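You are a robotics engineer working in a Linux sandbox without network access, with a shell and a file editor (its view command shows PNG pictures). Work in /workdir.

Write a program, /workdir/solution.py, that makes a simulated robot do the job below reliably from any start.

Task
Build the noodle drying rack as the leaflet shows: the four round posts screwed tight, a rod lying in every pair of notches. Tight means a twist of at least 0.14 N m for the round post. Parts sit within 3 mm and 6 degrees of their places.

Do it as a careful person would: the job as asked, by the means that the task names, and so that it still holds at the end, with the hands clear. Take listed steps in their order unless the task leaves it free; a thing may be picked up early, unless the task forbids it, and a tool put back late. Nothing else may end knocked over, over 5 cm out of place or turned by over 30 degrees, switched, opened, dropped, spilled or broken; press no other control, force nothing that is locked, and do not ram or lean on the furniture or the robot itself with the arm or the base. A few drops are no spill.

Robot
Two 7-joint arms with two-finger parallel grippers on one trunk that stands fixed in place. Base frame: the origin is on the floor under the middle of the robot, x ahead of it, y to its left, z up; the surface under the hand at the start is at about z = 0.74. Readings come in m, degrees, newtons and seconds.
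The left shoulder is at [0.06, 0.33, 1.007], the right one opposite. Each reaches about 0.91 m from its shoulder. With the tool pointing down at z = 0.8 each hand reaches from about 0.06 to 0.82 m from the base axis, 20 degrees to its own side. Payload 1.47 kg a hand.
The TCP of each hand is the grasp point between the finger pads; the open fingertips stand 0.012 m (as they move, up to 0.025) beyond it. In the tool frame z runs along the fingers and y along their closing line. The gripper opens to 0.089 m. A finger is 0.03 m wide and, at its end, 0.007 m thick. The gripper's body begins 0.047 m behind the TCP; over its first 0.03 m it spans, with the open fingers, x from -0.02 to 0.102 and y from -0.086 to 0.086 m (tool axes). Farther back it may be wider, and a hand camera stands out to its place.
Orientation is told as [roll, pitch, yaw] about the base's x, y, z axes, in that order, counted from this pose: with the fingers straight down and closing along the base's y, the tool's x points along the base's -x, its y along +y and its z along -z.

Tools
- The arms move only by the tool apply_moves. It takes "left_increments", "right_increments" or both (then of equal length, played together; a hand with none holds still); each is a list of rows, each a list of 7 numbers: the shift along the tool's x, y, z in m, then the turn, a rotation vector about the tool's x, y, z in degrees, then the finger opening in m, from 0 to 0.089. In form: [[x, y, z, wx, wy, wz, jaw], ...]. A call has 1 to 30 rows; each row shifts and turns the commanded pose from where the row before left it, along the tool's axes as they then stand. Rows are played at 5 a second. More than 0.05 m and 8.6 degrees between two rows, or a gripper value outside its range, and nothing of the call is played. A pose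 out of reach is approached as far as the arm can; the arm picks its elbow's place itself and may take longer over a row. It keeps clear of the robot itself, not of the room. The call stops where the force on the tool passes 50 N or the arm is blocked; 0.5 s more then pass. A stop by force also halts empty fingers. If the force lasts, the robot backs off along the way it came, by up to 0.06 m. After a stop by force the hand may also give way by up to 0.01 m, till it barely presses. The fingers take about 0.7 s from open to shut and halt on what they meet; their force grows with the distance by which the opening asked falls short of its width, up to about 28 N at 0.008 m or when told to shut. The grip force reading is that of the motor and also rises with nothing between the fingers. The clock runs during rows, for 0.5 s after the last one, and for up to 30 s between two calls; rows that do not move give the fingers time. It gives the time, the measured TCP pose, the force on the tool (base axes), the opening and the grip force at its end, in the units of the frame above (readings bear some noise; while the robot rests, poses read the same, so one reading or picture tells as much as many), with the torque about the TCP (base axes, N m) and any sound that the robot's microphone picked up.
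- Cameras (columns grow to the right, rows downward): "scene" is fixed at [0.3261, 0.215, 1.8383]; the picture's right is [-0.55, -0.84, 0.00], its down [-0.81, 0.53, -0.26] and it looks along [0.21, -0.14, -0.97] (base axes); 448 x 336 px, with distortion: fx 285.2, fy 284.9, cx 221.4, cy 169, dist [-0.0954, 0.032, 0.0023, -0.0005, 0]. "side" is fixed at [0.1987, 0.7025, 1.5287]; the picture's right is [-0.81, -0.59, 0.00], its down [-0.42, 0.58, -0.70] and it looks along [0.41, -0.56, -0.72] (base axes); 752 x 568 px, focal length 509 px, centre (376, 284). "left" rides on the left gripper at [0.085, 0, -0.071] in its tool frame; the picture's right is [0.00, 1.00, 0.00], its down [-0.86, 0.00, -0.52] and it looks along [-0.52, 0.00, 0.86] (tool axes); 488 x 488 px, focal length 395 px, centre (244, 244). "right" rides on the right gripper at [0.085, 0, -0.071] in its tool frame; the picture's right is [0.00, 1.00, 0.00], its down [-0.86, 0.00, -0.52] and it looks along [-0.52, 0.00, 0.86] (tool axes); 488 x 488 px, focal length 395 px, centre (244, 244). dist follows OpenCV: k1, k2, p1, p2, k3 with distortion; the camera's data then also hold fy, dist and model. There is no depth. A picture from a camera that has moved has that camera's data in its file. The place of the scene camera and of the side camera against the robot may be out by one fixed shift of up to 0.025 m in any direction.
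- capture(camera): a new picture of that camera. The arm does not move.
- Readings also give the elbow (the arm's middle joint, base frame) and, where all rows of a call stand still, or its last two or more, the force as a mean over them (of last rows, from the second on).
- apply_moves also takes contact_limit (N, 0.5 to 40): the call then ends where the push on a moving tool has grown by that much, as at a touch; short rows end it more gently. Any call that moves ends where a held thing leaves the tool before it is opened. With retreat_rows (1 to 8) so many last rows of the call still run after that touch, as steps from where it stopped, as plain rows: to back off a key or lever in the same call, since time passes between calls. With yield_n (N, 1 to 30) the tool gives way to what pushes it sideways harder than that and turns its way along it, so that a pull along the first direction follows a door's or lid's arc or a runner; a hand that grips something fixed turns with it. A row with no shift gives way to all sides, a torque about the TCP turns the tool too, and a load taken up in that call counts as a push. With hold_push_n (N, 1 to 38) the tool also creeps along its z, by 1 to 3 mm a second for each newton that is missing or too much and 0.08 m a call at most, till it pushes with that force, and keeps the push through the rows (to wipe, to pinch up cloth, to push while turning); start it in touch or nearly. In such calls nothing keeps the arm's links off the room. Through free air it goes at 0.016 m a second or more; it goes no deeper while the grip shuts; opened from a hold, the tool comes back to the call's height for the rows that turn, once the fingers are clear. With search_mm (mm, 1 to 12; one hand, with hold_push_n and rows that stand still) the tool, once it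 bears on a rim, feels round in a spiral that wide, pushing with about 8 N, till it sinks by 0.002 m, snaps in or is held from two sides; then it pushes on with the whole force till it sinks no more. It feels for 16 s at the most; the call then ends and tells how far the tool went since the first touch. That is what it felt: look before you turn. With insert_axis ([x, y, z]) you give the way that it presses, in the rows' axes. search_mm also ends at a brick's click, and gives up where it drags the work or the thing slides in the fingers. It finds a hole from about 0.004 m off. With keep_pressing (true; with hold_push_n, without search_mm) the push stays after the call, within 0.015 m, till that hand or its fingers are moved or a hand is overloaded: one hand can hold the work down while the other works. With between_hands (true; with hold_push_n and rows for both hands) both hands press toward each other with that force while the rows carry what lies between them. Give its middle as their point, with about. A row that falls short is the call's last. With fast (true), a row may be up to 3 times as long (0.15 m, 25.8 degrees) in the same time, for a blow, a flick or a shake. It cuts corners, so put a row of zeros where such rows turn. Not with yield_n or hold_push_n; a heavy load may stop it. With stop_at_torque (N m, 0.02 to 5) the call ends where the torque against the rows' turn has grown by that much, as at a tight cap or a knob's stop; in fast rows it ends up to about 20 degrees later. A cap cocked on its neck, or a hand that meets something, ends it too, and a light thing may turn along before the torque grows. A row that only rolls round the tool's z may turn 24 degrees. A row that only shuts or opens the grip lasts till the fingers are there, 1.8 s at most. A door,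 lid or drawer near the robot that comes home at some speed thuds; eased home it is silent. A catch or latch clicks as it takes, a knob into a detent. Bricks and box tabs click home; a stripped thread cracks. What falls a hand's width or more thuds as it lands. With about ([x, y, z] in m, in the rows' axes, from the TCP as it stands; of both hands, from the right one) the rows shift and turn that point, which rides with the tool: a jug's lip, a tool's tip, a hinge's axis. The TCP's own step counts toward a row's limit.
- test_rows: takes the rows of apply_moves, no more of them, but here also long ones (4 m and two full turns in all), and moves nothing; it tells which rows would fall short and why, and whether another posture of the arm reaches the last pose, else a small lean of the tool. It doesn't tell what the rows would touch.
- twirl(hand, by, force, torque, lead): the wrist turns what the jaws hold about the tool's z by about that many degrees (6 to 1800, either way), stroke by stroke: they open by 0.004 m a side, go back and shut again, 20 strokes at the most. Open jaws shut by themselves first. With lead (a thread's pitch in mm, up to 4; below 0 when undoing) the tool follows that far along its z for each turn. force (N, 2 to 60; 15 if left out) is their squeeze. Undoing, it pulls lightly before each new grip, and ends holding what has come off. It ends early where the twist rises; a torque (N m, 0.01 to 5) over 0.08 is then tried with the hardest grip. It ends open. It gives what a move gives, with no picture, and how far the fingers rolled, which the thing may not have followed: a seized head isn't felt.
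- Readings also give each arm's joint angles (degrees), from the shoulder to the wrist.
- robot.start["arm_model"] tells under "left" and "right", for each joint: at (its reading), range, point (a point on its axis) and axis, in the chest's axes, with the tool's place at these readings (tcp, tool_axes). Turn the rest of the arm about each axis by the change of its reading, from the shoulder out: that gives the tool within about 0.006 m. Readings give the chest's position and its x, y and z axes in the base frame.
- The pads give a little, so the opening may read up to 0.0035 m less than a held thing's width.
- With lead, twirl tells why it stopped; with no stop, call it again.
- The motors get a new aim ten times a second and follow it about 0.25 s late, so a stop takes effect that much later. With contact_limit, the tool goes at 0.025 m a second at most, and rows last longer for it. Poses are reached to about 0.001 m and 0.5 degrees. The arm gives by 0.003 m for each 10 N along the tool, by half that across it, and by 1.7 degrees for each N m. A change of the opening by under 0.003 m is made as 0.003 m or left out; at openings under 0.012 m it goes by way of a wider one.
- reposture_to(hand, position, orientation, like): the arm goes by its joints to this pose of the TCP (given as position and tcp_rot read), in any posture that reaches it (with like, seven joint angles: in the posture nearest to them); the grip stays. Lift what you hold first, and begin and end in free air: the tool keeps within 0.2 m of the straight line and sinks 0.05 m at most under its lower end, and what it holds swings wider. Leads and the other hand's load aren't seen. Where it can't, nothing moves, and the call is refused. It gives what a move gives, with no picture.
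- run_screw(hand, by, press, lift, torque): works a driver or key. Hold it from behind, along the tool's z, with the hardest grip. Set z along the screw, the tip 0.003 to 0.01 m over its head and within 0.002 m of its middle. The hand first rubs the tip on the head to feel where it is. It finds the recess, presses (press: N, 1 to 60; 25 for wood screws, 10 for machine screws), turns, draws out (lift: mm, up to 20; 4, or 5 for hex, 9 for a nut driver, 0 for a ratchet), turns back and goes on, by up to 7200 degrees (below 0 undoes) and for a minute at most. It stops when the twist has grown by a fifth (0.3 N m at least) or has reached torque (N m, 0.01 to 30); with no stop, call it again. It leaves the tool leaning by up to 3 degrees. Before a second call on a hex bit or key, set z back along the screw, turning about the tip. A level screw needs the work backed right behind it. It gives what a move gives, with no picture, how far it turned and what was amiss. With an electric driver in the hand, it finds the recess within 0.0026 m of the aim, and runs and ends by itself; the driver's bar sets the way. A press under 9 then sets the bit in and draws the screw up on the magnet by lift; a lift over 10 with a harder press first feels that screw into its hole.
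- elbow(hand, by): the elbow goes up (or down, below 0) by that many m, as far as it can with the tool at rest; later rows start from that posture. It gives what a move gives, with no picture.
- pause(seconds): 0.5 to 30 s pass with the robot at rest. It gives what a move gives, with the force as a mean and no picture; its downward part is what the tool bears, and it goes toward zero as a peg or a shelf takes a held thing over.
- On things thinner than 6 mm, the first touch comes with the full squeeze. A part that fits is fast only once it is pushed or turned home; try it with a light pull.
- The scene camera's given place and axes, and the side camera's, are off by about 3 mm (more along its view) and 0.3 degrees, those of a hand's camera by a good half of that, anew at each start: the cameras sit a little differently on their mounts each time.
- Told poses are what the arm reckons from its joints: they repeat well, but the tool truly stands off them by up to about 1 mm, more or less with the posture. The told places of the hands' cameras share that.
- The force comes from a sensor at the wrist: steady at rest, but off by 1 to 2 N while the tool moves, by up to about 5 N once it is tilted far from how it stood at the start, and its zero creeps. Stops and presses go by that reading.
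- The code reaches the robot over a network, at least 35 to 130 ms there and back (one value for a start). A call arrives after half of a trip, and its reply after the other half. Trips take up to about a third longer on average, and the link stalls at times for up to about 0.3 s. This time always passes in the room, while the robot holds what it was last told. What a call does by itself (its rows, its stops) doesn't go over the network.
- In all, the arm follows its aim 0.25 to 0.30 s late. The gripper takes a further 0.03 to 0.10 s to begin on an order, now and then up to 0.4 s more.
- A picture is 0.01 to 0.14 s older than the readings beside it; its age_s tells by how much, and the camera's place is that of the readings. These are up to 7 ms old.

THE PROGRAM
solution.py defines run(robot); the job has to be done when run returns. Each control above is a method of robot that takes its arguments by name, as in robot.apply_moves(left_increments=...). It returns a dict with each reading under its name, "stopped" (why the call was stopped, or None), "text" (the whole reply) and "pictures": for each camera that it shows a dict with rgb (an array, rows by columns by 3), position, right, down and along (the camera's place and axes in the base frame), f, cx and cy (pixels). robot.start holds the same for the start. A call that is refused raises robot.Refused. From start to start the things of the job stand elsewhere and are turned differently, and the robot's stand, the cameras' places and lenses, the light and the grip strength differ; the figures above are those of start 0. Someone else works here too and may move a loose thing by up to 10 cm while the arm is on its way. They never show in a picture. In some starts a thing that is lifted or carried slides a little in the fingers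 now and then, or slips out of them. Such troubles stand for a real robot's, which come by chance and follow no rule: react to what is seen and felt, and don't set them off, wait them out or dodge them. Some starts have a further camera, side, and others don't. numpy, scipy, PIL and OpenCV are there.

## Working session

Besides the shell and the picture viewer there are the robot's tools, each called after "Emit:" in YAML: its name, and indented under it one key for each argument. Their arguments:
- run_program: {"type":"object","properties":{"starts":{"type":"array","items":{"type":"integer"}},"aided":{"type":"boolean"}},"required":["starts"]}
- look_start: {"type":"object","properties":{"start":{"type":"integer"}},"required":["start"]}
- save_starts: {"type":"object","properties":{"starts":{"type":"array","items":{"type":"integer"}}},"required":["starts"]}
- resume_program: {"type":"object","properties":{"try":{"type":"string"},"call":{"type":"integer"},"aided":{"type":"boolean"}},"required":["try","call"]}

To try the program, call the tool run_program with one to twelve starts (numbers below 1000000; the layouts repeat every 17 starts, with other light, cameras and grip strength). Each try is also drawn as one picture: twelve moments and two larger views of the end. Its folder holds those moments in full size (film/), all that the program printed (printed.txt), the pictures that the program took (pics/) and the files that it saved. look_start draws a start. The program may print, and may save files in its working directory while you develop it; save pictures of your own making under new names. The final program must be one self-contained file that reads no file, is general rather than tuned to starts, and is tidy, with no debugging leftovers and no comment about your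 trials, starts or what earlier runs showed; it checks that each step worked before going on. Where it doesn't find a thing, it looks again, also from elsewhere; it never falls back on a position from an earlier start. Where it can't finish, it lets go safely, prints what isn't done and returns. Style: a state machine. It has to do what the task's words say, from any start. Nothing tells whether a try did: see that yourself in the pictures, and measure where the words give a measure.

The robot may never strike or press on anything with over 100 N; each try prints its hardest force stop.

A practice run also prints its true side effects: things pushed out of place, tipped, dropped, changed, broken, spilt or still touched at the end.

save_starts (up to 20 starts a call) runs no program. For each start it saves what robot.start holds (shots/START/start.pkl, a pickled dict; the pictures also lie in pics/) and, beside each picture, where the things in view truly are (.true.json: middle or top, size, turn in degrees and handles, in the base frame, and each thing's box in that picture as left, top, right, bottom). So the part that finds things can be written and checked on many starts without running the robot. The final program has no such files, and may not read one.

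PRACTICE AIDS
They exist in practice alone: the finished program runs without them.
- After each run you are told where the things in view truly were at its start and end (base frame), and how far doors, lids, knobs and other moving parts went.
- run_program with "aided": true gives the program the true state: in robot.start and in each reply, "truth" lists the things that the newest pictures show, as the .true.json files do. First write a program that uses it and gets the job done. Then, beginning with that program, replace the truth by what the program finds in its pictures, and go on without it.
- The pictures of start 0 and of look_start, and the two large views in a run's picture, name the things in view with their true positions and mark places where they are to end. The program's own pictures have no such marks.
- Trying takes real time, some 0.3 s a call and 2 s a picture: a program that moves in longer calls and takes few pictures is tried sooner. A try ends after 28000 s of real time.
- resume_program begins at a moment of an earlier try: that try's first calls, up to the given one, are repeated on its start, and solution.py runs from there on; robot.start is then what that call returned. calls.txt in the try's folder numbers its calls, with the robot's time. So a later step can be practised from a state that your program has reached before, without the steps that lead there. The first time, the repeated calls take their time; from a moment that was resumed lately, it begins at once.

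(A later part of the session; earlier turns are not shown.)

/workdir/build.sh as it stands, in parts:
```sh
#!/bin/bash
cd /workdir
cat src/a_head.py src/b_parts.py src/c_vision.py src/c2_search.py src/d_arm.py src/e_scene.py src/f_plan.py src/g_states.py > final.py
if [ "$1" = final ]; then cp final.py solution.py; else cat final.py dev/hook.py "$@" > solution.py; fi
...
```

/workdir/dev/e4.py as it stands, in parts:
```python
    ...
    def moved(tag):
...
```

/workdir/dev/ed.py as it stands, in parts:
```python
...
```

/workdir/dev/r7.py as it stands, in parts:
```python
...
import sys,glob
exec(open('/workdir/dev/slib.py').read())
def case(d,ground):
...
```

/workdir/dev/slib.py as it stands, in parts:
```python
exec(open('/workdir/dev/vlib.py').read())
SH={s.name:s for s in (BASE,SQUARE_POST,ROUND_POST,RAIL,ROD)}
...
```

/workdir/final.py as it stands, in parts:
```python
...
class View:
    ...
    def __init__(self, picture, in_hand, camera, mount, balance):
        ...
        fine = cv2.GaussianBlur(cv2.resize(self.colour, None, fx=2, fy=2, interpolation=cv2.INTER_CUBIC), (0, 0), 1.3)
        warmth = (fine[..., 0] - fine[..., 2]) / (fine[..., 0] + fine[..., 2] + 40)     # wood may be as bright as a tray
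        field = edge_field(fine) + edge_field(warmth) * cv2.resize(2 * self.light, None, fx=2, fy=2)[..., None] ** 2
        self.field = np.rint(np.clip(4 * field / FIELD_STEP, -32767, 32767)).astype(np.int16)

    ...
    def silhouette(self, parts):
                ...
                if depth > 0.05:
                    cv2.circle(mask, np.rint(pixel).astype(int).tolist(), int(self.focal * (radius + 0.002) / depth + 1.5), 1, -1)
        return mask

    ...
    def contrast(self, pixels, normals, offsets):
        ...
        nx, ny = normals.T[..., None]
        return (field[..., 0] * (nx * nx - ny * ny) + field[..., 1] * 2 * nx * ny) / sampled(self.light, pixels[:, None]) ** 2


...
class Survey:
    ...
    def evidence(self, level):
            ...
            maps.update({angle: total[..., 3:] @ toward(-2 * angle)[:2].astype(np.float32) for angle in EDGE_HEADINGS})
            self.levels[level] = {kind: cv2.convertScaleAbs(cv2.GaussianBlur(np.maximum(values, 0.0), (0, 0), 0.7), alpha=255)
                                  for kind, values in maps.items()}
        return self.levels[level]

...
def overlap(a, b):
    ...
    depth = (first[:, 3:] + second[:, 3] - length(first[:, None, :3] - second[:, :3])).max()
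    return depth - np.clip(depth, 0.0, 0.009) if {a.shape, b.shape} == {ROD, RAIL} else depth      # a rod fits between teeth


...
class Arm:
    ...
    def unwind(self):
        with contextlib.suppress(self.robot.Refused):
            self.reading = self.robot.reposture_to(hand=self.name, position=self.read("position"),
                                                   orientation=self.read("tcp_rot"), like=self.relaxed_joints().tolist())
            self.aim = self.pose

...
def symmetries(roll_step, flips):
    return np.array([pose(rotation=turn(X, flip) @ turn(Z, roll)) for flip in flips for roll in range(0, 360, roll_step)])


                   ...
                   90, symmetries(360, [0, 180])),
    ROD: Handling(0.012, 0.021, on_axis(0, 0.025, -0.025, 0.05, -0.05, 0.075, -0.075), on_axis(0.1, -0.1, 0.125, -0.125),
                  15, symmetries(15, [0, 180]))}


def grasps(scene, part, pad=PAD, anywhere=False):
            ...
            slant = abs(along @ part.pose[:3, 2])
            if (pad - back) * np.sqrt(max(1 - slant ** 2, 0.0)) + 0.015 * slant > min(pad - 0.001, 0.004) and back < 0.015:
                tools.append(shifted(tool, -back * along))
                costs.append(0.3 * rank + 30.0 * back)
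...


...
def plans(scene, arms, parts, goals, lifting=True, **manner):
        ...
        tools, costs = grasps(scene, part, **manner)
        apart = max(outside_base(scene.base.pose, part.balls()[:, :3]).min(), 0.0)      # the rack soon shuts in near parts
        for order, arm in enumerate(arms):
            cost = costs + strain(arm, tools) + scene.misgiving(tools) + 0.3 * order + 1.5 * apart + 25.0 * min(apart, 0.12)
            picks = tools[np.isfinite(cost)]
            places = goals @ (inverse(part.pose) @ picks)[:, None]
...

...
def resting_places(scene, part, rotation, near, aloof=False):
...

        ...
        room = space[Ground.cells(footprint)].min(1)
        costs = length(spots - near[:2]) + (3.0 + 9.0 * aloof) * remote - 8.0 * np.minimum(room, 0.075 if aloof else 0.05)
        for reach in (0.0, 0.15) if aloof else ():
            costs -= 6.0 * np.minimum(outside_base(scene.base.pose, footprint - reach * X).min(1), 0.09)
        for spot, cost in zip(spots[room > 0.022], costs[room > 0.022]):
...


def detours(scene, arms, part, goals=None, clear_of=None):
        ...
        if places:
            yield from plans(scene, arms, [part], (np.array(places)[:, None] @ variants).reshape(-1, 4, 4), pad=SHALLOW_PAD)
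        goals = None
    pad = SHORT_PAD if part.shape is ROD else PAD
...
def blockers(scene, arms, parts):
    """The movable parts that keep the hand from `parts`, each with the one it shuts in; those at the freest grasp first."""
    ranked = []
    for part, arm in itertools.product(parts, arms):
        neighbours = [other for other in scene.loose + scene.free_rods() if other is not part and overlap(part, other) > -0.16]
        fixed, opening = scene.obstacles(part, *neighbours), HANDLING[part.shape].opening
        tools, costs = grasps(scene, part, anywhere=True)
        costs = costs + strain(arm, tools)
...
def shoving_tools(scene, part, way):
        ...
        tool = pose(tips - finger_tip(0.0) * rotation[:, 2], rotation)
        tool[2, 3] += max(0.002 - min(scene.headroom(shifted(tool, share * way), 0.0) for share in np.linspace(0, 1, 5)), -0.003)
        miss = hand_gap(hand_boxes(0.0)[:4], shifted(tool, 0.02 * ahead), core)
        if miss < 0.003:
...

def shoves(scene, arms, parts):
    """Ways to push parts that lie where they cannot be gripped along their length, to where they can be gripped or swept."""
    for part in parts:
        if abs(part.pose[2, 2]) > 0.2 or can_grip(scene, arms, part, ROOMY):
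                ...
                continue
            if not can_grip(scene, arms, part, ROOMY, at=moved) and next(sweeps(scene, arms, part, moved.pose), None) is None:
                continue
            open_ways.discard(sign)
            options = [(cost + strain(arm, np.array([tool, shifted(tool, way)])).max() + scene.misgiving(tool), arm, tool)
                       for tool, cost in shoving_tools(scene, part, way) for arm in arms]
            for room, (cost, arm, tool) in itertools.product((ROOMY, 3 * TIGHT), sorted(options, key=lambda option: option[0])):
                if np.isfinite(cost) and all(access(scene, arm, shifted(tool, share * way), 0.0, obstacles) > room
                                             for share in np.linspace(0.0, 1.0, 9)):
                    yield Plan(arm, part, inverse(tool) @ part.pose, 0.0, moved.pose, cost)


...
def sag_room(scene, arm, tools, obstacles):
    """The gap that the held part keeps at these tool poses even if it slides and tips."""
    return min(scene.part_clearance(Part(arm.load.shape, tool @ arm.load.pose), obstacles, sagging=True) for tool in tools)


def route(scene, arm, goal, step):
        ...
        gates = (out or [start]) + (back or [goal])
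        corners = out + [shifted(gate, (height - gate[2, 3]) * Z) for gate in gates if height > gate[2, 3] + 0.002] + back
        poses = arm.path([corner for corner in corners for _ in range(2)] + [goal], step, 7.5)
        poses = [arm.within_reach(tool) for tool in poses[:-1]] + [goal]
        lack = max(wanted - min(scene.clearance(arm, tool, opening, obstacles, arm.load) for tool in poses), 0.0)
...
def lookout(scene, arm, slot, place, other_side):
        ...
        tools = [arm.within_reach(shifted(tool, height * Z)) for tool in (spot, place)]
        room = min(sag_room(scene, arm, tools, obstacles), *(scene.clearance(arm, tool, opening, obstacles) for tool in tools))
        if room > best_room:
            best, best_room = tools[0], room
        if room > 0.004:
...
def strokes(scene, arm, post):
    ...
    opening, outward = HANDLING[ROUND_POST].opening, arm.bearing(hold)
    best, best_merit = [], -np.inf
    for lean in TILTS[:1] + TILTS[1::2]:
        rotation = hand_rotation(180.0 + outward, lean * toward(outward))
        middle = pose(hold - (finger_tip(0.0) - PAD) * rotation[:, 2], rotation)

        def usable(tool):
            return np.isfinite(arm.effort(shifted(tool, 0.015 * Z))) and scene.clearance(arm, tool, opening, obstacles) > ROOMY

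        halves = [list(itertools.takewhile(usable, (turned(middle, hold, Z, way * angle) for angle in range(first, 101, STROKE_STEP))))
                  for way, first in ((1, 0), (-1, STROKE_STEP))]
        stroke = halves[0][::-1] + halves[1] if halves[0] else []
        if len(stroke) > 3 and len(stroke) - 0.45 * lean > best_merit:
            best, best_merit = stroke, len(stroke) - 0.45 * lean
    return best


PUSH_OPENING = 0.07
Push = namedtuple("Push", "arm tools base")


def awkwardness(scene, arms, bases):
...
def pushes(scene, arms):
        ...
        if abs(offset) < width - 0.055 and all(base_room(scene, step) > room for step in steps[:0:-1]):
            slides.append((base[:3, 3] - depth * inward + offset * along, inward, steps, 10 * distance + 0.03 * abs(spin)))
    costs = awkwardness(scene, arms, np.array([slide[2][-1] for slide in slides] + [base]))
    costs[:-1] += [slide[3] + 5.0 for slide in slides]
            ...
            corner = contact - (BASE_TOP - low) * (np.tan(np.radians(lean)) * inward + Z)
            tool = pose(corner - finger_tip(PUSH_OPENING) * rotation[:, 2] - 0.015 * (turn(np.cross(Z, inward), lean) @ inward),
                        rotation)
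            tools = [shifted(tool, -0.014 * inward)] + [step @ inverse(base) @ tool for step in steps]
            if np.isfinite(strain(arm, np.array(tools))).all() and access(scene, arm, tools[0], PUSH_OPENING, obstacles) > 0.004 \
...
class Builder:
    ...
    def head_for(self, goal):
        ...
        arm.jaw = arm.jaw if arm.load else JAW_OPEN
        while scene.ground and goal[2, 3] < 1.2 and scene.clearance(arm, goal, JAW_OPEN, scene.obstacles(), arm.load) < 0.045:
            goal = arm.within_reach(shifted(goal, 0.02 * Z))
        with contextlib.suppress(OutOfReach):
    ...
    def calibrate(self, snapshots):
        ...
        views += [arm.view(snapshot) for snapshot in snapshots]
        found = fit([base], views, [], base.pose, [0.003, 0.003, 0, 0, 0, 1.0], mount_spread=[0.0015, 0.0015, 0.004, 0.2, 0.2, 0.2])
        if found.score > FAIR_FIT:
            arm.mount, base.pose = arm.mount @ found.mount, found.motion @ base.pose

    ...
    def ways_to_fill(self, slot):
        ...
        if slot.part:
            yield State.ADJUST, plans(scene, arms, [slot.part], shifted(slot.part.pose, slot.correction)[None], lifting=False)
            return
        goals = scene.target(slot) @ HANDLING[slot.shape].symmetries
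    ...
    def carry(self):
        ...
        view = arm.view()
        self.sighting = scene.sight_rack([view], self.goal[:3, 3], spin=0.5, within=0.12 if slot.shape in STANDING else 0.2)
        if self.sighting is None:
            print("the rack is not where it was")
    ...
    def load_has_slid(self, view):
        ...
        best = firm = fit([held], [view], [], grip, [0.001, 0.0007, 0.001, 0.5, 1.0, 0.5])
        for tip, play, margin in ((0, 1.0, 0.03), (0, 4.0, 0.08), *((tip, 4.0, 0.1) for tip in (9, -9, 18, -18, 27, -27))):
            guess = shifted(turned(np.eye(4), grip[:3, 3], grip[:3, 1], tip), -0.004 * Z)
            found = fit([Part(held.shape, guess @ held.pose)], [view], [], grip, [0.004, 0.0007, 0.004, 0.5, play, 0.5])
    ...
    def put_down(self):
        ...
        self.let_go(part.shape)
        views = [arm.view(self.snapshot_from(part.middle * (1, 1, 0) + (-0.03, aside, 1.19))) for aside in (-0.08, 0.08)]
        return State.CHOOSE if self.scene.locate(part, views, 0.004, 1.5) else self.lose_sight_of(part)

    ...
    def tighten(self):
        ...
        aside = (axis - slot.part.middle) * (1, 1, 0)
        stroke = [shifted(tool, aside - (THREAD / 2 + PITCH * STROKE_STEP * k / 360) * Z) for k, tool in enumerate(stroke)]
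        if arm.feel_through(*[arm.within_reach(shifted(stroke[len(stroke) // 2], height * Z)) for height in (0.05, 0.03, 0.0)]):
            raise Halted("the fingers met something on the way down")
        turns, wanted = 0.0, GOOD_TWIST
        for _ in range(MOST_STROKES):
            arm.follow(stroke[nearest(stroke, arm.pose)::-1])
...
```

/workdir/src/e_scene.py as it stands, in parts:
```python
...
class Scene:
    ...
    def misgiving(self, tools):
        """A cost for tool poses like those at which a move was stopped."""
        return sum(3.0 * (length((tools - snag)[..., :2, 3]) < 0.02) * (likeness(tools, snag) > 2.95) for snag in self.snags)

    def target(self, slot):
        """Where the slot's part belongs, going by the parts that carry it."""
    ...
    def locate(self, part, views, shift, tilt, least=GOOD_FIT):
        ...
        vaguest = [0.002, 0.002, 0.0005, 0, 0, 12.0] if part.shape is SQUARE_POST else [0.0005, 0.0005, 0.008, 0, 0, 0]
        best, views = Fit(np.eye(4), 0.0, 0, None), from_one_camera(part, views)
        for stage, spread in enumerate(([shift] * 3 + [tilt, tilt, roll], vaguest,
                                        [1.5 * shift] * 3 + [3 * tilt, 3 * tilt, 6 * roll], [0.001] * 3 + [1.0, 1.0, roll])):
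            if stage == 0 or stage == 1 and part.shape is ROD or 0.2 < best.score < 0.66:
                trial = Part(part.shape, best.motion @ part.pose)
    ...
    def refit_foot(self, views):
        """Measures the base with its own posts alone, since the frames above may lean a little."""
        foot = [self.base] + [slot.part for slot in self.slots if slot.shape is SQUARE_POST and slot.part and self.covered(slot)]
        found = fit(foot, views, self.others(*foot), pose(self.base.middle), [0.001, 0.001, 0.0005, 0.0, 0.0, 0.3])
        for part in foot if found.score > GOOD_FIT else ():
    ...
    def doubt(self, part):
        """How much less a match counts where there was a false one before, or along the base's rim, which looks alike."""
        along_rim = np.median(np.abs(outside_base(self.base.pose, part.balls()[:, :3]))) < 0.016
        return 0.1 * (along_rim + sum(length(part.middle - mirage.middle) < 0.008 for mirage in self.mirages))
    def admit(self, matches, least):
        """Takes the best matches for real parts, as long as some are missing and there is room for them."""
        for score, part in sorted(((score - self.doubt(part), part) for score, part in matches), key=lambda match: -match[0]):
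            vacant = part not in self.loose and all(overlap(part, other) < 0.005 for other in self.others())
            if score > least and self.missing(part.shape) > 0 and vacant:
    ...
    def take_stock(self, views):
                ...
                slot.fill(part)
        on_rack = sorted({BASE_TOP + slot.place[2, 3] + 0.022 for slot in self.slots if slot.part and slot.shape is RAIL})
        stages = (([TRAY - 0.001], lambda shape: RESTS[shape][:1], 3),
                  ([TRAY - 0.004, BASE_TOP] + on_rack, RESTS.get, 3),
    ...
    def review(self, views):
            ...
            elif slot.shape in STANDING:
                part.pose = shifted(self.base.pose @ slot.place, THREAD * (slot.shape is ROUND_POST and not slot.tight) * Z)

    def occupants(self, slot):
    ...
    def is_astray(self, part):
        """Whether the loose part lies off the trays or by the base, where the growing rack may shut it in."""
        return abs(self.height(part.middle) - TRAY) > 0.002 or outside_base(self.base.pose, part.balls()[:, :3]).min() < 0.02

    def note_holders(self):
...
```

```bash
cd /workdir; cp -r src dev/src_038; python3 - <<'EOF'
exec(open('dev/ed.py').read())
e=Ed('c2_search')
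e.rep('''            self.levels[level] = {kind: cv2.convertScaleAbs(cv2.GaussianBlur(np.maximum(values, 0.0), (0, 0), 0.7), alpha=255)
                                  for kind, values in maps.items()}
''','''            maps = {kind: cv2.GaussianBlur(np.maximum(values, 0.0), (0, 0), 0.7) for kind, values in maps.items()}
            self.levels[level] = {kind: cv2.convertScaleAbs(values, alpha=255) for kind, values in maps.items()}
''')
e.rep('''    return depth - np.clip(depth, 0.0, 0.009) if {a.shape, b.shape} == {ROD, RAIL} else depth      # a rod fits between teeth
''','''    between_teeth = {a.shape, b.shape} == {ROD, RAIL}
    return depth - np.clip(depth, 0.0, 0.009) if between_teeth else depth
''')
e.save()
e=Ed('c_vision')
e.rep('''        warmth = (fine[..., 0] - fine[..., 2]) / (fine[..., 0] + fine[..., 2] + 40)     # wood may be as bright as a tray
''','''        # wood may be as bright as a tray, so edges of hue count as well
        warmth = (fine[..., 0] - fine[..., 2]) / (fine[..., 0] + fine[..., 2] + 40)
''')
e.rep('''                    cv2.circle(mask, np.rint(pixel).astype(int).tolist(), int(self.focal * (radius + 0.002) / depth + 1.5), 1, -1)
''','''                    size = int(self.focal * (radius + 0.002) / depth + 1.5)
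                    cv2.circle(mask, np.rint(pixel).astype(int).tolist(), size, 1, -1)
''')
e.rep('''        return (field[..., 0] * (nx * nx - ny * ny) + field[..., 1] * 2 * nx * ny) / sampled(self.light, pixels[:, None]) ** 2
''','''        across = field[..., 0] * (nx * nx - ny * ny) + field[..., 1] * 2 * nx * ny
        return across / sampled(self.light, pixels[:, None]) ** 2
''')
e.save()
e=Ed('d_arm')
e.rep('''            self.reading = self.robot.reposture_to(hand=self.name, position=self.read("position"),
                                                   orientation=self.read("tcp_rot"), like=self.relaxed_joints().tolist())
''','''            self.reading = self.robot.reposture_to(hand=self.name, like=self.relaxed_joints().tolist(),
                                                   position=self.read("position"), orientation=self.read("tcp_rot"))
''')
e.save()
e=Ed('e_scene')
e.rep('''        return sum(3.0 * (length((tools - snag)[..., :2, 3]) < 0.02) * (likeness(tools, snag) > 2.95) for snag in self.snags)
''','''        return sum(3.0 * (length((tools - snag)[..., :2, 3]) < 0.02) * (likeness(tools, snag) > 2.95)
                   for snag in self.snags)
''')
e.rep('''        best, views = Fit(np.eye(4), 0.0, 0, None), from_one_camera(part, views)
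        for stage, spread in enumerate(([shift] * 3 + [tilt, tilt, roll], vaguest,
                                        [1.5 * shift] * 3 + [3 * tilt, 3 * tilt, 6 * roll], [0.001] * 3 + [1.0, 1.0, roll])):
''','''        usual, wide = [shift] * 3 + [tilt, tilt, roll], [1.5 * shift] * 3 + [3 * tilt, 3 * tilt, 6 * roll]
        best, views = Fit(np.eye(4), 0.0, 0, None), from_one_camera(part, views)
        for stage, spread in enumerate((usual, vaguest, wide, [0.001] * 3 + [1.0, 1.0, roll])):
''')
e.rep('''        foot = [self.base] + [slot.part for slot in self.slots if slot.shape is SQUARE_POST and slot.part and self.covered(slot)]
''','''        foot = [self.base] + [slot.part for slot in self.slots[:len(HOLES)] if slot.part and self.covered(slot)]
''')
e.rep('''        """How much less a match counts where there was a false one before, or along the base's rim, which looks alike."""
''','''        """How much less a match counts where there was a false one before, or along the base's look-alike rim."""
''')
e.rep('''        for score, part in sorted(((score - self.doubt(part), part) for score, part in matches), key=lambda match: -match[0]):
''','''        matches = [(score - self.doubt(part), part) for score, part in matches]
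        for score, part in sorted(matches, key=lambda match: -match[0]):
''')
e.rep('''        on_rack = sorted({BASE_TOP + slot.place[2, 3] + 0.022 for slot in self.slots if slot.part and slot.shape is RAIL})
''','''        rails = [slot for slot in self.slots if slot.part and slot.shape is RAIL]
        on_rack = sorted({BASE_TOP + slot.place[2, 3] + 0.022 for slot in rails})
''')
e.rep('''                part.pose = shifted(self.base.pose @ slot.place, THREAD * (slot.shape is ROUND_POST and not slot.tight) * Z)
''','''                unscrewed = slot.shape is ROUND_POST and not slot.tight
                part.pose = shifted(self.base.pose @ slot.place, THREAD * unscrewed * Z)
''')
e.rep('''        return abs(self.height(part.middle) - TRAY) > 0.002 or outside_base(self.base.pose, part.balls()[:, :3]).min() < 0.02
''','''        return abs(self.height(part.middle) - TRAY) > 0.002 or self.gap_to_base(part) < 0.02

    def gap_to_base(self, part):
        return outside_base(self.base.pose, part.balls()[:, :3]).min()
''')
e.save()
e=Ed('f_plan')
e.rep('''    return np.array([pose(rotation=turn(X, flip) @ turn(Z, roll)) for flip in flips for roll in range(0, 360, roll_step)])
''','''    rolls = range(0, 360, roll_step)
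    return np.array([pose(rotation=turn(X, flip) @ turn(Z, roll)) for flip in flips for roll in rolls])
''')
e.rep('''    ROD: Handling(0.012, 0.021, on_axis(0, 0.025, -0.025, 0.05, -0.05, 0.075, -0.075), on_axis(0.1, -0.1, 0.125, -0.125),
                  15, symmetries(15, [0, 180]))}
''','''    ROD: Handling(0.012, 0.021, on_axis(0, 0.025, -0.025, 0.05, -0.05, 0.075, -0.075),
                  on_axis(0.1, -0.1, 0.125, -0.125), 15, symmetries(15, [0, 180]))}
''')
e.rep('''            if (pad - back) * np.sqrt(max(1 - slant ** 2, 0.0)) + 0.015 * slant > min(pad - 0.001, 0.004) and back < 0.015:
''','''            bite = (pad - back) * np.sqrt(max(1 - slant ** 2, 0.0)) + 0.015 * slant
            if bite > min(pad - 0.001, 0.004) and back < 0.015:
''')
e.rep('''        apart = max(outside_base(scene.base.pose, part.balls()[:, :3]).min(), 0.0)      # the rack soon shuts in near parts
        for order, arm in enumerate(arms):
            cost = costs + strain(arm, tools) + scene.misgiving(tools) + 0.3 * order + 1.5 * apart + 25.0 * min(apart, 0.12)
''','''        apart = max(scene.gap_to_base(part), 0.0)       # near parts go first, as the rack soon shuts them in
        for order, arm in enumerate(arms):
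            cost = costs + strain(arm, tools) + scene.misgiving(tools) + 0.3 * order
            cost = cost + 1.5 * apart + 25.0 * min(apart, 0.12)
''')
e.rep('''        costs = length(spots - near[:2]) + (3.0 + 9.0 * aloof) * remote - 8.0 * np.minimum(room, 0.075 if aloof else 0.05)
''','''        costs = length(spots - near[:2]) + (3.0 + 9.0 * aloof) * remote
        costs -= 8.0 * np.minimum(room, 0.075 if aloof else 0.05)
''')
e.rep('''            yield from plans(scene, arms, [part], (np.array(places)[:, None] @ variants).reshape(-1, 4, 4), pad=SHALLOW_PAD)
''','''            tipped = (np.array(places)[:, None] @ variants).reshape(-1, 4, 4)
            yield from plans(scene, arms, [part], tipped, pad=SHALLOW_PAD)
''')
e.rep('''    """The movable parts that keep the hand from `parts`, each with the one it shuts in; those at the freest grasp first."""
''','''    """The movable parts that keep the hand from `parts`, each with the one it shuts in; the freest grasp first."""
''')
e.rep('''        neighbours = [other for other in scene.loose + scene.free_rods() if other is not part and overlap(part, other) > -0.16]
''','''        neighbours = [other for other in scene.loose + scene.free_rods()
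                      if other is not part and overlap(part, other) > -0.16]
''')
e.rep('''        tool[2, 3] += max(0.002 - min(scene.headroom(shifted(tool, share * way), 0.0) for share in np.linspace(0, 1, 5)), -0.003)
''','''        headroom = min(scene.headroom(shifted(tool, share * way), 0.0) for share in np.linspace(0, 1, 5))
        tool[2, 3] += max(0.002 - headroom, -0.003)
''')
e.rep('''    """Ways to push parts that lie where they cannot be gripped along their length, to where they can be gripped or swept."""
''','''    """Ways to push parts lengthwise from where they cannot be gripped to where they can be gripped or swept."""
''')
e.rep('''            if not can_grip(scene, arms, part, ROOMY, at=moved) and next(sweeps(scene, arms, part, moved.pose), None) is None:
                continue
            open_ways.discard(sign)
            options = [(cost + strain(arm, np.array([tool, shifted(tool, way)])).max() + scene.misgiving(tool), arm, tool)
                       for tool, cost in shoving_tools(scene, part, way) for arm in arms]
            for room, (cost, arm, tool) in itertools.product((ROOMY, 3 * TIGHT), sorted(options, key=lambda option: option[0])):
                if np.isfinite(cost) and all(access(scene, arm, shifted(tool, share * way), 0.0, obstacles) > room
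                                             for share in np.linspace(0.0, 1.0, 9)):
                    yield Plan(arm, part, inverse(tool) @ part.pose, 0.0, moved.pose, cost)
''','''            roomy = can_grip(scene, arms, part, ROOMY, at=moved)
            if roomy or next(sweeps(scene, arms, part, moved.pose), None) is not None:
                open_ways.discard(sign)
                yield from shoves_along(scene, arms, part, way)
''')
e.rep('''def shoves(scene, arms, parts):
''','''def shoves_along(scene, arms, part, way):
    """Ways to push the lying part by the shift `way`, roomy and easy ones first."""
    obstacles, options = scene.obstacles(part), []
    for (tool, cost), arm in itertools.product(shoving_tools(scene, part, way), arms):
        cost = cost + strain(arm, np.array([tool, shifted(tool, way)])).max() + scene.misgiving(tool)
        if np.isfinite(cost):
            options.append((cost, arm, tool))
    options.sort(key=lambda option: option[0])
    for room, (cost, arm, tool) in itertools.product((ROOMY, 3 * TIGHT), options):
        if all(access(scene, arm, shifted(tool, share * way), 0.0, obstacles) > room for share in np.linspace(0, 1, 9)):
            yield Plan(arm, part, inverse(tool) @ part.pose, 0.0, shifted(part.pose, way), cost)


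def shoves(scene, arms, parts):
''')
e.rep('''    return min(scene.part_clearance(Part(arm.load.shape, tool @ arm.load.pose), obstacles, sagging=True) for tool in tools)
''','''    loads = [Part(arm.load.shape, tool @ arm.load.pose) for tool in tools]
    return min(scene.part_clearance(load, obstacles, sagging=True) for load in loads)
''')
e.rep('''        corners = out + [shifted(gate, (height - gate[2, 3]) * Z) for gate in gates if height > gate[2, 3] + 0.002] + back
        poses = arm.path([corner for corner in corners for _ in range(2)] + [goal], step, 7.5)
''','''        over = [shifted(gate, (height - gate[2, 3]) * Z) for gate in gates if height > gate[2, 3] + 0.002]
        poses = arm.path([corner for corner in out + over + back for _ in range(2)] + [goal], step, 7.5)
''')
e.rep('''        room = min(sag_room(scene, arm, tools, obstacles), *(scene.clearance(arm, tool, opening, obstacles) for tool in tools))
''','''        room = min(sag_room(scene, arm, tools, obstacles),
                   *(scene.clearance(arm, tool, opening, obstacles) for tool in tools))
''')
e.rep('''    best, best_merit = [], -np.inf
    for lean in TILTS[:1] + TILTS[1::2]:
        rotation = hand_rotation(180.0 + outward, lean * toward(outward))
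        middle = pose(hold - (finger_tip(0.0) - PAD) * rotation[:, 2], rotation)

        def usable(tool):
            return np.isfinite(arm.effort(shifted(tool, 0.015 * Z))) and scene.clearance(arm, tool, opening, obstacles) > ROOMY

        halves = [list(itertools.takewhile(usable, (turned(middle, hold, Z, way * angle) for angle in range(first, 101, STROKE_STEP))))
                  for way, first in ((1, 0), (-1, STROKE_STEP))]
        stroke = halves[0][::-1] + halves[1] if halves[0] else []
''','''
    def usable(tool):
        reachable = np.isfinite(arm.effort(shifted(tool, 0.015 * Z)))
        return reachable and scene.clearance(arm, tool, opening, obstacles) > ROOMY

    def swing(tool, angles):
        return list(itertools.takewhile(usable, (turned(tool, hold, Z, angle) for angle in angles)))

    best, best_merit = [], -np.inf
    for lean in TILTS[:1] + TILTS[1::2]:
        rotation = hand_rotation(180.0 + outward, lean * toward(outward))
        middle = pose(hold - (finger_tip(0.0) - PAD) * rotation[:, 2], rotation)
        back = swing(middle, range(0, 101, STROKE_STEP))
        stroke = back[::-1] + swing(middle, range(-STROKE_STEP, -101, -STROKE_STEP)) if back else []
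''')
e.rep('''            slides.append((base[:3, 3] - depth * inward + offset * along, inward, steps, 10 * distance + 0.03 * abs(spin)))
''','''            contact = base[:3, 3] - depth * inward + offset * along
            slides.append((contact, inward, steps, 10 * distance + 0.03 * abs(spin)))
''')
e.rep('''            tool = pose(corner - finger_tip(PUSH_OPENING) * rotation[:, 2] - 0.015 * (turn(np.cross(Z, inward), lean) @ inward),
                        rotation)
''','''            front = turn(np.cross(Z, inward), lean) @ inward
            tool = pose(corner - finger_tip(PUSH_OPENING) * rotation[:, 2] - 0.015 * front, rotation)
''')
e.rep('''            if np.isfinite(strain(arm, np.array(tools))).all() and access(scene, arm, tools[0], PUSH_OPENING, obstacles) > 0.004 \\
                    and all(hand_gap(hand_boxes(PUSH_OPENING), tool, obstacles) > 0.004 for tool in tools):
''','''            if (np.isfinite(strain(arm, np.array(tools))).all()
                    and access(scene, arm, tools[0], PUSH_OPENING, obstacles) > 0.004
                    and all(hand_gap(hand_boxes(PUSH_OPENING), tool, obstacles) > 0.004 for tool in tools)):
''')
e.save()
e=Ed('g_states')
e.rep('''        while scene.ground and goal[2, 3] < 1.2 and scene.clearance(arm, goal, JAW_OPEN, scene.obstacles(), arm.load) < 0.045:
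''','''        while (scene.ground and goal[2, 3] < 1.2
               and scene.clearance(arm, goal, JAW_OPEN, scene.obstacles(), arm.load) < 0.045):
''')
e.rep('''        found = fit([base], views, [], base.pose, [0.003, 0.003, 0, 0, 0, 1.0], mount_spread=[0.0015, 0.0015, 0.004, 0.2, 0.2, 0.2])
''','''        found = fit([base], views, [], base.pose, [0.003, 0.003, 0, 0, 0, 1.0],
                    mount_spread=[0.0015, 0.0015, 0.004, 0.2, 0.2, 0.2])
''')
e.rep('''            yield State.ADJUST, plans(scene, arms, [slot.part], shifted(slot.part.pose, slot.correction)[None], lifting=False)
''','''            goal = shifted(slot.part.pose, slot.correction)
            yield State.ADJUST, plans(scene, arms, [slot.part], goal[None], lifting=False)
''')
e.rep('''        self.sighting = scene.sight_rack([view], self.goal[:3, 3], spin=0.5, within=0.12 if slot.shape in STANDING else 0.2)
''','''        within = 0.12 if slot.shape in STANDING else 0.2
        self.sighting = scene.sight_rack([view], self.goal[:3, 3], spin=0.5, within=within)
''')
e.rep('''        for tip, play, margin in ((0, 1.0, 0.03), (0, 4.0, 0.08), *((tip, 4.0, 0.1) for tip in (9, -9, 18, -18, 27, -27))):
''','''        tipped = [(tip, 4.0, 0.1) for tip in (9, -9, 18, -18, 27, -27)]
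        for tip, play, margin in [(0, 1.0, 0.03), (0, 4.0, 0.08), *tipped]:
''')
e.rep('''        views = [arm.view(self.snapshot_from(part.middle * (1, 1, 0) + (-0.03, aside, 1.19))) for aside in (-0.08, 0.08)]
''','''        views = [arm.view(self.snapshot_from(part.middle * (1, 1, 0) + (-0.03, y, 1.19))) for y in (-0.08, 0.08)]
''')
e.rep('''        stroke = [shifted(tool, aside - (THREAD / 2 + PITCH * STROKE_STEP * k / 360) * Z) for k, tool in enumerate(stroke)]
        if arm.feel_through(*[arm.within_reach(shifted(stroke[len(stroke) // 2], height * Z)) for height in (0.05, 0.03, 0.0)]):
''','''        stroke = [shifted(tool, aside - (THREAD / 2 + PITCH * STROKE_STEP * k / 360) * Z)
                  for k, tool in enumerate(stroke)]
        descent = [arm.within_reach(shifted(stroke[len(stroke) // 2], height * Z)) for height in (0.05, 0.03, 0.0)]
        if arm.feel_through(*descent):
''')
e.save()
EOF
./build.sh; awk 'length>120 {print FILENAME":"FNR": "$0}' src/*.py; cat dev/replay.py; cat dev/p2.py; cat dev/hook.py
```

```text
2298 final.py
"""Replays a recorded try offline: replay.load(folder, code) -> module, robot"""
import pickle, cv2, numpy as np, types, sys, os
class Refused(Exception): pass
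def unpack(r):
    if isinstance(r, str): return r
    out = dict(r)
    out['pictures'] = {c: {**{k: v for k, v in p.items() if k != 'png'}, 'rgb': cv2.imdecode(p['png'], 1)} for c, p in r['pictures'].items()}
    return out
class Fake:
    Refused = Refused
    def __init__(s, folder, upto=None):
        first, s.calls = pickle.load(open(folder + '/calls.pkl', 'rb'))
        s.start = unpack(first); s.i = 0; s.upto = upto or len(s.calls)
    def __getattr__(s, name):
        def call(**kw):
            if s.i >= s.upto: raise KeyboardInterrupt
            n, k, r = s.calls[s.i]
            if n != name:
                print('DIVERGED at', s.i, n, name); raise KeyboardInterrupt
            s.i += 1
            if isinstance(r, str): raise Refused(r)
            return unpack(r)
        return call
def module(path):
    m = types.ModuleType('sol'); sys.modules['sol'] = m
    exec(compile(open(path).read(), path, 'exec'), m.__dict__)
    return m
def load(folder, code=None, upto=None):
    return module(code or folder + '/solution.py'), Fake(folder, upto)
exec(open('/workdir/dev/p1.py').read())
for s in [int(a) for a in sys.argv[1:]]:
    sc=scene_of(s); sc.ground.heights=cv2.dilate(sc.ground.heights,np.ones((3,3)))
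    for k in range(3):
        pu=next(pushes(sc,arms),None)
        if not pu: break
        sc.base.pose=pu.base
    out=f'{s} '
    for sl in sc.slots:
        parts=[p for p in sc.loose if p.shape is sl.shape]
        goals=sc.target(sl)@HANDLING[sl.shape].symmetries
        t=time.time()
        nu=next(nudges(sc,arms,parts),None)
        if nu:
            print(' nudge',nu.arm.name,np.round(nu.part.middle,3),np.round((nu.goal-nu.part.pose)[:3,3],3),lean_of(nu.part.pose@inverse(nu.grip)),nu.grip[:3,3],time.time()-t); nu.part.pose=nu.goal
        pl=next(plans(sc,arms,parts,goals),None)
        if pl is None:
            print(' NONE',sl,[np.round(p.middle,3) for p in parts])
            for p in parts:
                t=time.time(); d=next(detours(sc,arms,p,goals),None); print('  detour',d and (d.arm.name,np.round(d.goal[:3,3],3)),time.time()-t)
            sl.part=Part(sl.shape,sc.target(sl)); continue
        out+=' %d:%s%.0f/%.0f'%(sl.step,pl.arm.name[0],length(lean_of(pl.part.pose@inverse(pl.grip))),length(lean_of(pl.goal@inverse(pl.grip))))
        if sl.shape is ROD: out+='(%.2f)'%pl.part.middle[1]
        sc.loose.remove(pl.part); pl.part.pose=pl.goal; sl.part=pl.part
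    print(out)


# ==== DEV HOOK
import pickle, time, traceback, sys
np.set_printoptions(precision=4, suppress=True, linewidth=200)
LOG = []
class Recorder:
    def __init__(s, robot):
        s.r = robot; s.start = robot.start; s.Refused = robot.Refused; s.calls = []; s.t = 0.0; s.truth = robot.start.get('truth')
        s.first = s.pack(robot.start); s.n = 0
    def pack(s, reply):
        out = {k: v for k, v in reply.items() if k not in ('pictures',)}
        out['pictures'] = {c: {**{k: v for k, v in p.items() if k != 'rgb'}, 'png': cv2.imencode('.png', p['rgb'])[1]} for c, p in (reply.get('pictures') or {}).items()}
        return out
    def __getattr__(s, name):
        def call(**kw):
            s.n += 1
            try:
                reply = getattr(s.r, name)(**kw)
            except s.r.Refused as e:
                s.calls.append((name, kw, str(e))); log('REFUSED', name, e); raise
            s.calls.append((name, kw, s.pack(reply))); s.t = reply.get('time_s', s.t)
            if reply.get('truth'): s.truth = reply['truth']
            if name == 'apply_moves':
                h = 'left' if 'left_increments' in kw else 'right'
                extra = [l for l in reply['text'].split('\n') if not l.startswith(('left', 'right', 'chest', 'time_s', 'stopped', 'truth')) and l.strip()]
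                opts = {k: v for k, v in kw.items() if 'increments' not in k}
                log('   ', h[0], len(kw[h + '_increments']), 'p', reply[h + '_position'], reply[h + '_tcp_rot'], 'F', reply[h + '_ft_force'], 'T', reply[h + '_ft_torque'], 'w', reply[h + '_width'], 'j', np.round(reply[h + '_joint angles'])[[0, 2, 6]].astype(int), opts or '', (reply['stopped'] or '')[:90], str(extra)[:300] if extra else '')
            elif name == 'test_rows' and any('short' in k for k in reply): log('    test_rows', reply['text'][:200])
            elif name == 'reposture_to': log('    reposture', kw['hand'], reply[kw['hand'] + '_position'], reply[kw['hand'] + '_tcp_rot'], reply[kw['hand'] + '_joint angles'], reply['stopped'] or '')
            elif name == 'capture': log('    capture', kw['camera'])
            return reply
        return call
REC = None
def log(*a):
    LOG.append('%4d %7.1f ' % (REC.n, REC.t) + ' '.join(str(x) for x in a))
_print = print
def print(*a):
    log('PRINT', *a); _print('%.0f' % REC.t, *a)
_fit = fit
VERBOSE = [True]
def fit(parts, views, others, frame, spread, *a, **k):
    f = _fit(parts, views, others, frame, spread, *a, **k)
    if VERBOSE[0]:
        c = frame[:3, 3]
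        log('      fit', parts[0].shape.name, len(parts), 'views', len(views), 'score %.2f' % f.score, f.seen, 'at', c, 'd', np.round((carried(f.motion, c) - c) * 1000, 1), np.round(rotation_vector(f.motion[:3, :3]), 1))
    return f
_find_loose = Scene.find_loose
def find_loose(self, views, shape, floors, rests, tries):
    VERBOSE[0] = False; t = time.process_time()
    r = _find_loose(self, views, shape, floors, rests, tries)
    log('      searched', shape.name, floors, '%.0fs' % (time.process_time() - t), sorted([round(s, 2) for s, _ in r], reverse=True)[:12])
    VERBOSE[0] = True
    return r
_admit = Scene.admit
def admit(self, matches, least):
    n = len(self.loose); _admit(self, matches, least)
    for p in self.loose[n:]:
        log('      found', p.shape.name, p.middle, 'axis', p.pose[:3, 2], 'x', p.pose[:3, 0], '%.2f' % [s for s, q in matches if q is p][0])
Scene.admit = admit
Scene.find_loose = find_loose
def _wrap(name):
    f = getattr(Builder, name)
    def g(self, *a):
        log(name.upper(), self.arm.name, self.slot or '')
        if name == 'approach':
            p = self.plan; log('    plan', p.arm.name, p.part.middle, 'cost %.1f' % p.cost, 'lean', lean_of(p.part.pose @ inverse(p.grip)), lean_of(p.goal @ inverse(p.grip)), 'grip', p.grip[:3, 3], self.purpose.name)
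        if STOP(self, name): raise KeyboardInterrupt
        try:
            r = f(self, *a)
        except (Halted, REC.Refused):
            raise
        except Exception:
            _print(traceback.format_exc()[-1200:]); log(traceback.format_exc()); raise
        if name == 'final_twist': log('    twist %.3f' % r); TW.append(round(float(r), 2))
        return r
    setattr(Builder, name, g)
TW = []
def STOP(self, name): return False
for _n in [s.name.lower() for s in State if s is not State.DONE] + ['final_twist', 'set_aside']: _wrap(_n)
BUILDER = None
def run(robot, dump=True):
    global REC, BUILDER
    REC = Recorder(robot); t = time.time(); c = time.process_time()
    BUILDER = b = Builder(REC)
    try:
        b.run()
    except KeyboardInterrupt:
        pass
    except Exception:
        _print(traceback.format_exc()[-1500:]); log(traceback.format_exc())
    finally:
        _print('sim %.0fs real %.0fs cpu %.0fs calls %d surveys %d halts %d shifts %d twists %s' % (REC.t, time.time() - t, time.process_time() - c, REC.n, b.surveys, b.halts, b.shifts, TW))
        if dump:
            open('log.txt', 'w').write('\n'.join(LOG) + '\n')
            pickle.dump((REC.first, REC.calls), open('calls.pkl', 'wb'))
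```

```bash
cd /workdir; cat > dev/same.py <<'EOF'
"""same.py run: does final.py give the very calls of the recording (refit_foot off)?"""
import sys; sys.path.insert(0,'/workdir/dev')
import replay,numpy as np
m=replay.module('/workdir/final.py'); m.Scene.refit_foot=lambda s,v:None
class F(replay.Fake):
    def __getattr__(s,name):
        inner=replay.Fake.__getattr__(s,name)
        def call(**kw):
            if s.i<len(s.calls) and s.calls[s.i][1]!=kw:
                print('DIFFERENT at',s.i,name); raise KeyboardInterrupt
            return inner(**kw)
        return call
r=F('/workdir/runs/'+sys.argv[1])
try: m.run(r)
except KeyboardInterrupt: pass
print(sys.argv[1],r.i,len(r.calls))
EOF
(python3 dev/same.py 037_start3052 > /tmp/s1.txt 2>&1 &) ; python3 dev/same.py 037_start152; sleep 45; cat /tmp/s1.txt; ls dev/sc_*.pkl; cat dev/vlib.py | head -20
```

```text
step 2, square post at [-0.125, -0.085, 0.0] on the base: it does not go in
step 2, square post at [-0.125, -0.085, 0.0] on the base: it does not go in
the rack is built
037_start152 836 836
stopped while trying to take the part: stopped in row 3 (right hand): the held thing left the tool; the commanded pose is now the measured one
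a rail slipped out of the fingers
step 4, rod at [0.0, -0.051, 0.117] on the base: not seated
step 4, rod at [0.0, -0.051, 0.117] on the base: not seated
stopped while trying to bring it over its place and look at both: the arm fell short
stopped while trying to bring it over its place and look at both: the arm fell short
stopped while trying to bring it over its place and look at both: the arm fell short
the rack is built
037_start3052 999 999
dev/sc_022_start115_728.pkl
dev/sc_022_start116_236.pkl
dev/sc_024_start12_818.pkl
dev/sc_024_start12_855.pkl
dev/sc_024_start3_811.pkl
dev/sc_024_start3_848.pkl
dev/sc_026_start0_323.pkl
dev/sc_026_start0_433.pkl
dev/sc_026_start0_470.pkl
dev/sc_026_start11_708.pkl
dev/sc_026_start1_1494.pkl
dev/sc_026_start4_826.pkl
dev/sc_026_start5_498.pkl
dev/sc_027_start10_787.pkl
dev/sc_027_start14_1011.pkl
dev/sc_027_start14_930.pkl
dev/sc_027_start14_974.pkl
dev/sc_027_start15_1280.pkl
dev/sc_027_start15_1330.pkl
dev/sc_027_start7_282.pkl
dev/sc_gutter.pkl
import pickle,sys,os,time,glob
for _f in ('a_head','b_parts','c_vision','c2_search','d_arm','e_scene','f_plan','g_states'):
    if os.path.exists(f'/workdir/src/{_f}.py'): exec(compile(open(f'/workdir/src/{_f}.py').read(),_f,'exec'))
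np.set_printoptions(precision=4,suppress=True,linewidth=170)
def load(f): return pickle.load(open(f,'rb'))
def mkview(p,mount=np.eye(4),bal=np.ones(3)): return View(p,[fingers(p['tool'],p['width'])],p.get('arm','left'),mount,bal)
def lying(yaw,roll=0): return turn(Z,yaw)@LYING@turn(Z,roll)
def true_parts(T):
    P=[]
    for t in T:
        c=np.array(t['centre'])
        if 'base' in t['name']: P.append(Part(BASE,pose([c[0],c[1],BASE_TOP],turn(Z,t['yaw']))))
        elif 'square' in t['name']:
            P.append(Part(SQUARE_POST,pose([c[0],c[1],TRAY+TENON],turn(Z,t['yaw'])))); P.append(Part(ROUND_POST,pose([c[0]-0.053,c[1],TRAY])))
        elif 'rail' in t['name']:
            R=lying(t['yaw']+90,0 if c[2]>0.755 else 90); P.append(Part(RAIL,pose(c-0.0125*R[:,0],R)))
        elif 'rod' in t['name']: P.append(Part(ROD,pose(c,lying(t['yaw']))))
    return P
def draw(view,parts,others=(),scale=2,im=None,col=(0,255,0)):
    if im is None: im=cv2.resize(view.colour[:,:,::-1],None,fx=scale,fy=scale,interpolation=cv2.INTER_CUBIC).clip(0,255).astype(np.uint8)
```

```bash
cd /workdir; cat > dev/same2.py <<'EOF'
import sys,hashlib
src=sys.argv[1]
exec(open('/workdir/dev/slib.py').read().replace("exec(open('/workdir/dev/vlib.py').read())",open('/workdir/dev/vlib.py').read().replace('/workdir/src/',src+'/')))
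def H(items):
    h=hashlib.md5()
    for p in items: h.update(np.round(np.r_[p.grip.ravel(),p.goal.ravel(),p.cost,p.opening],7).tobytes()+p.arm.name.encode())
    return '%d:%s'%(len(items),h.hexdigest()[:5])
for n in ['gutter','022_start116_236','024_start12_818','026_start0_323','026_start5_498','027_start7_282','027_start14_930','027_start15_1280']:
    sc=saved_scene(n); parts=[p for p in sc.loose if sc.is_astray(p)][:2] or sc.loose[:1]
    take=lambda g,k=4:list(itertools.islice(g,k))
    print(n,len(parts),H(take(shoves(sc,arms,parts),12)),H(take(nudges(sc,arms,parts))),[H(take(detours(sc,arms,p))) for p in parts],[sc.others().index(a) for a,b in blockers(sc,arms,parts)],flush=True)
EOF
timeout 550 python3 dev/same2.py /workdir/dev/src_031 > /tmp/o.txt 2>&1 & timeout 550 python3 dev/same2.py /workdir/src > /tmp/n.txt 2>&1; wait; cat /tmp/n.txt; diff /tmp/o.txt /tmp/n.txt && echo SAME
```

```text
gutter 1 12:be93e 0:d41d8 ['0:d41d8'] []
022_start116_236 1 0:d41d8 0:d41d8 ['4:7349c'] [16, 17, 19]
024_start12_818 1 0:d41d8 0:d41d8 ['4:0a3aa'] []
026_start0_323 1 0:d41d8 0:d41d8 ['4:a533d'] [7]
026_start5_498 1 0:d41d8 0:d41d8 ['0:d41d8'] [8, 9, 10, 7]
027_start7_282 1 12:94f72 0:d41d8 ['0:d41d8'] []
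027_start14_930 1 10:c8459 0:d41d8 ['0:d41d8'] []
027_start15_1280 1 0:d41d8 0:d41d8 ['0:d41d8'] [20]
SAME
```

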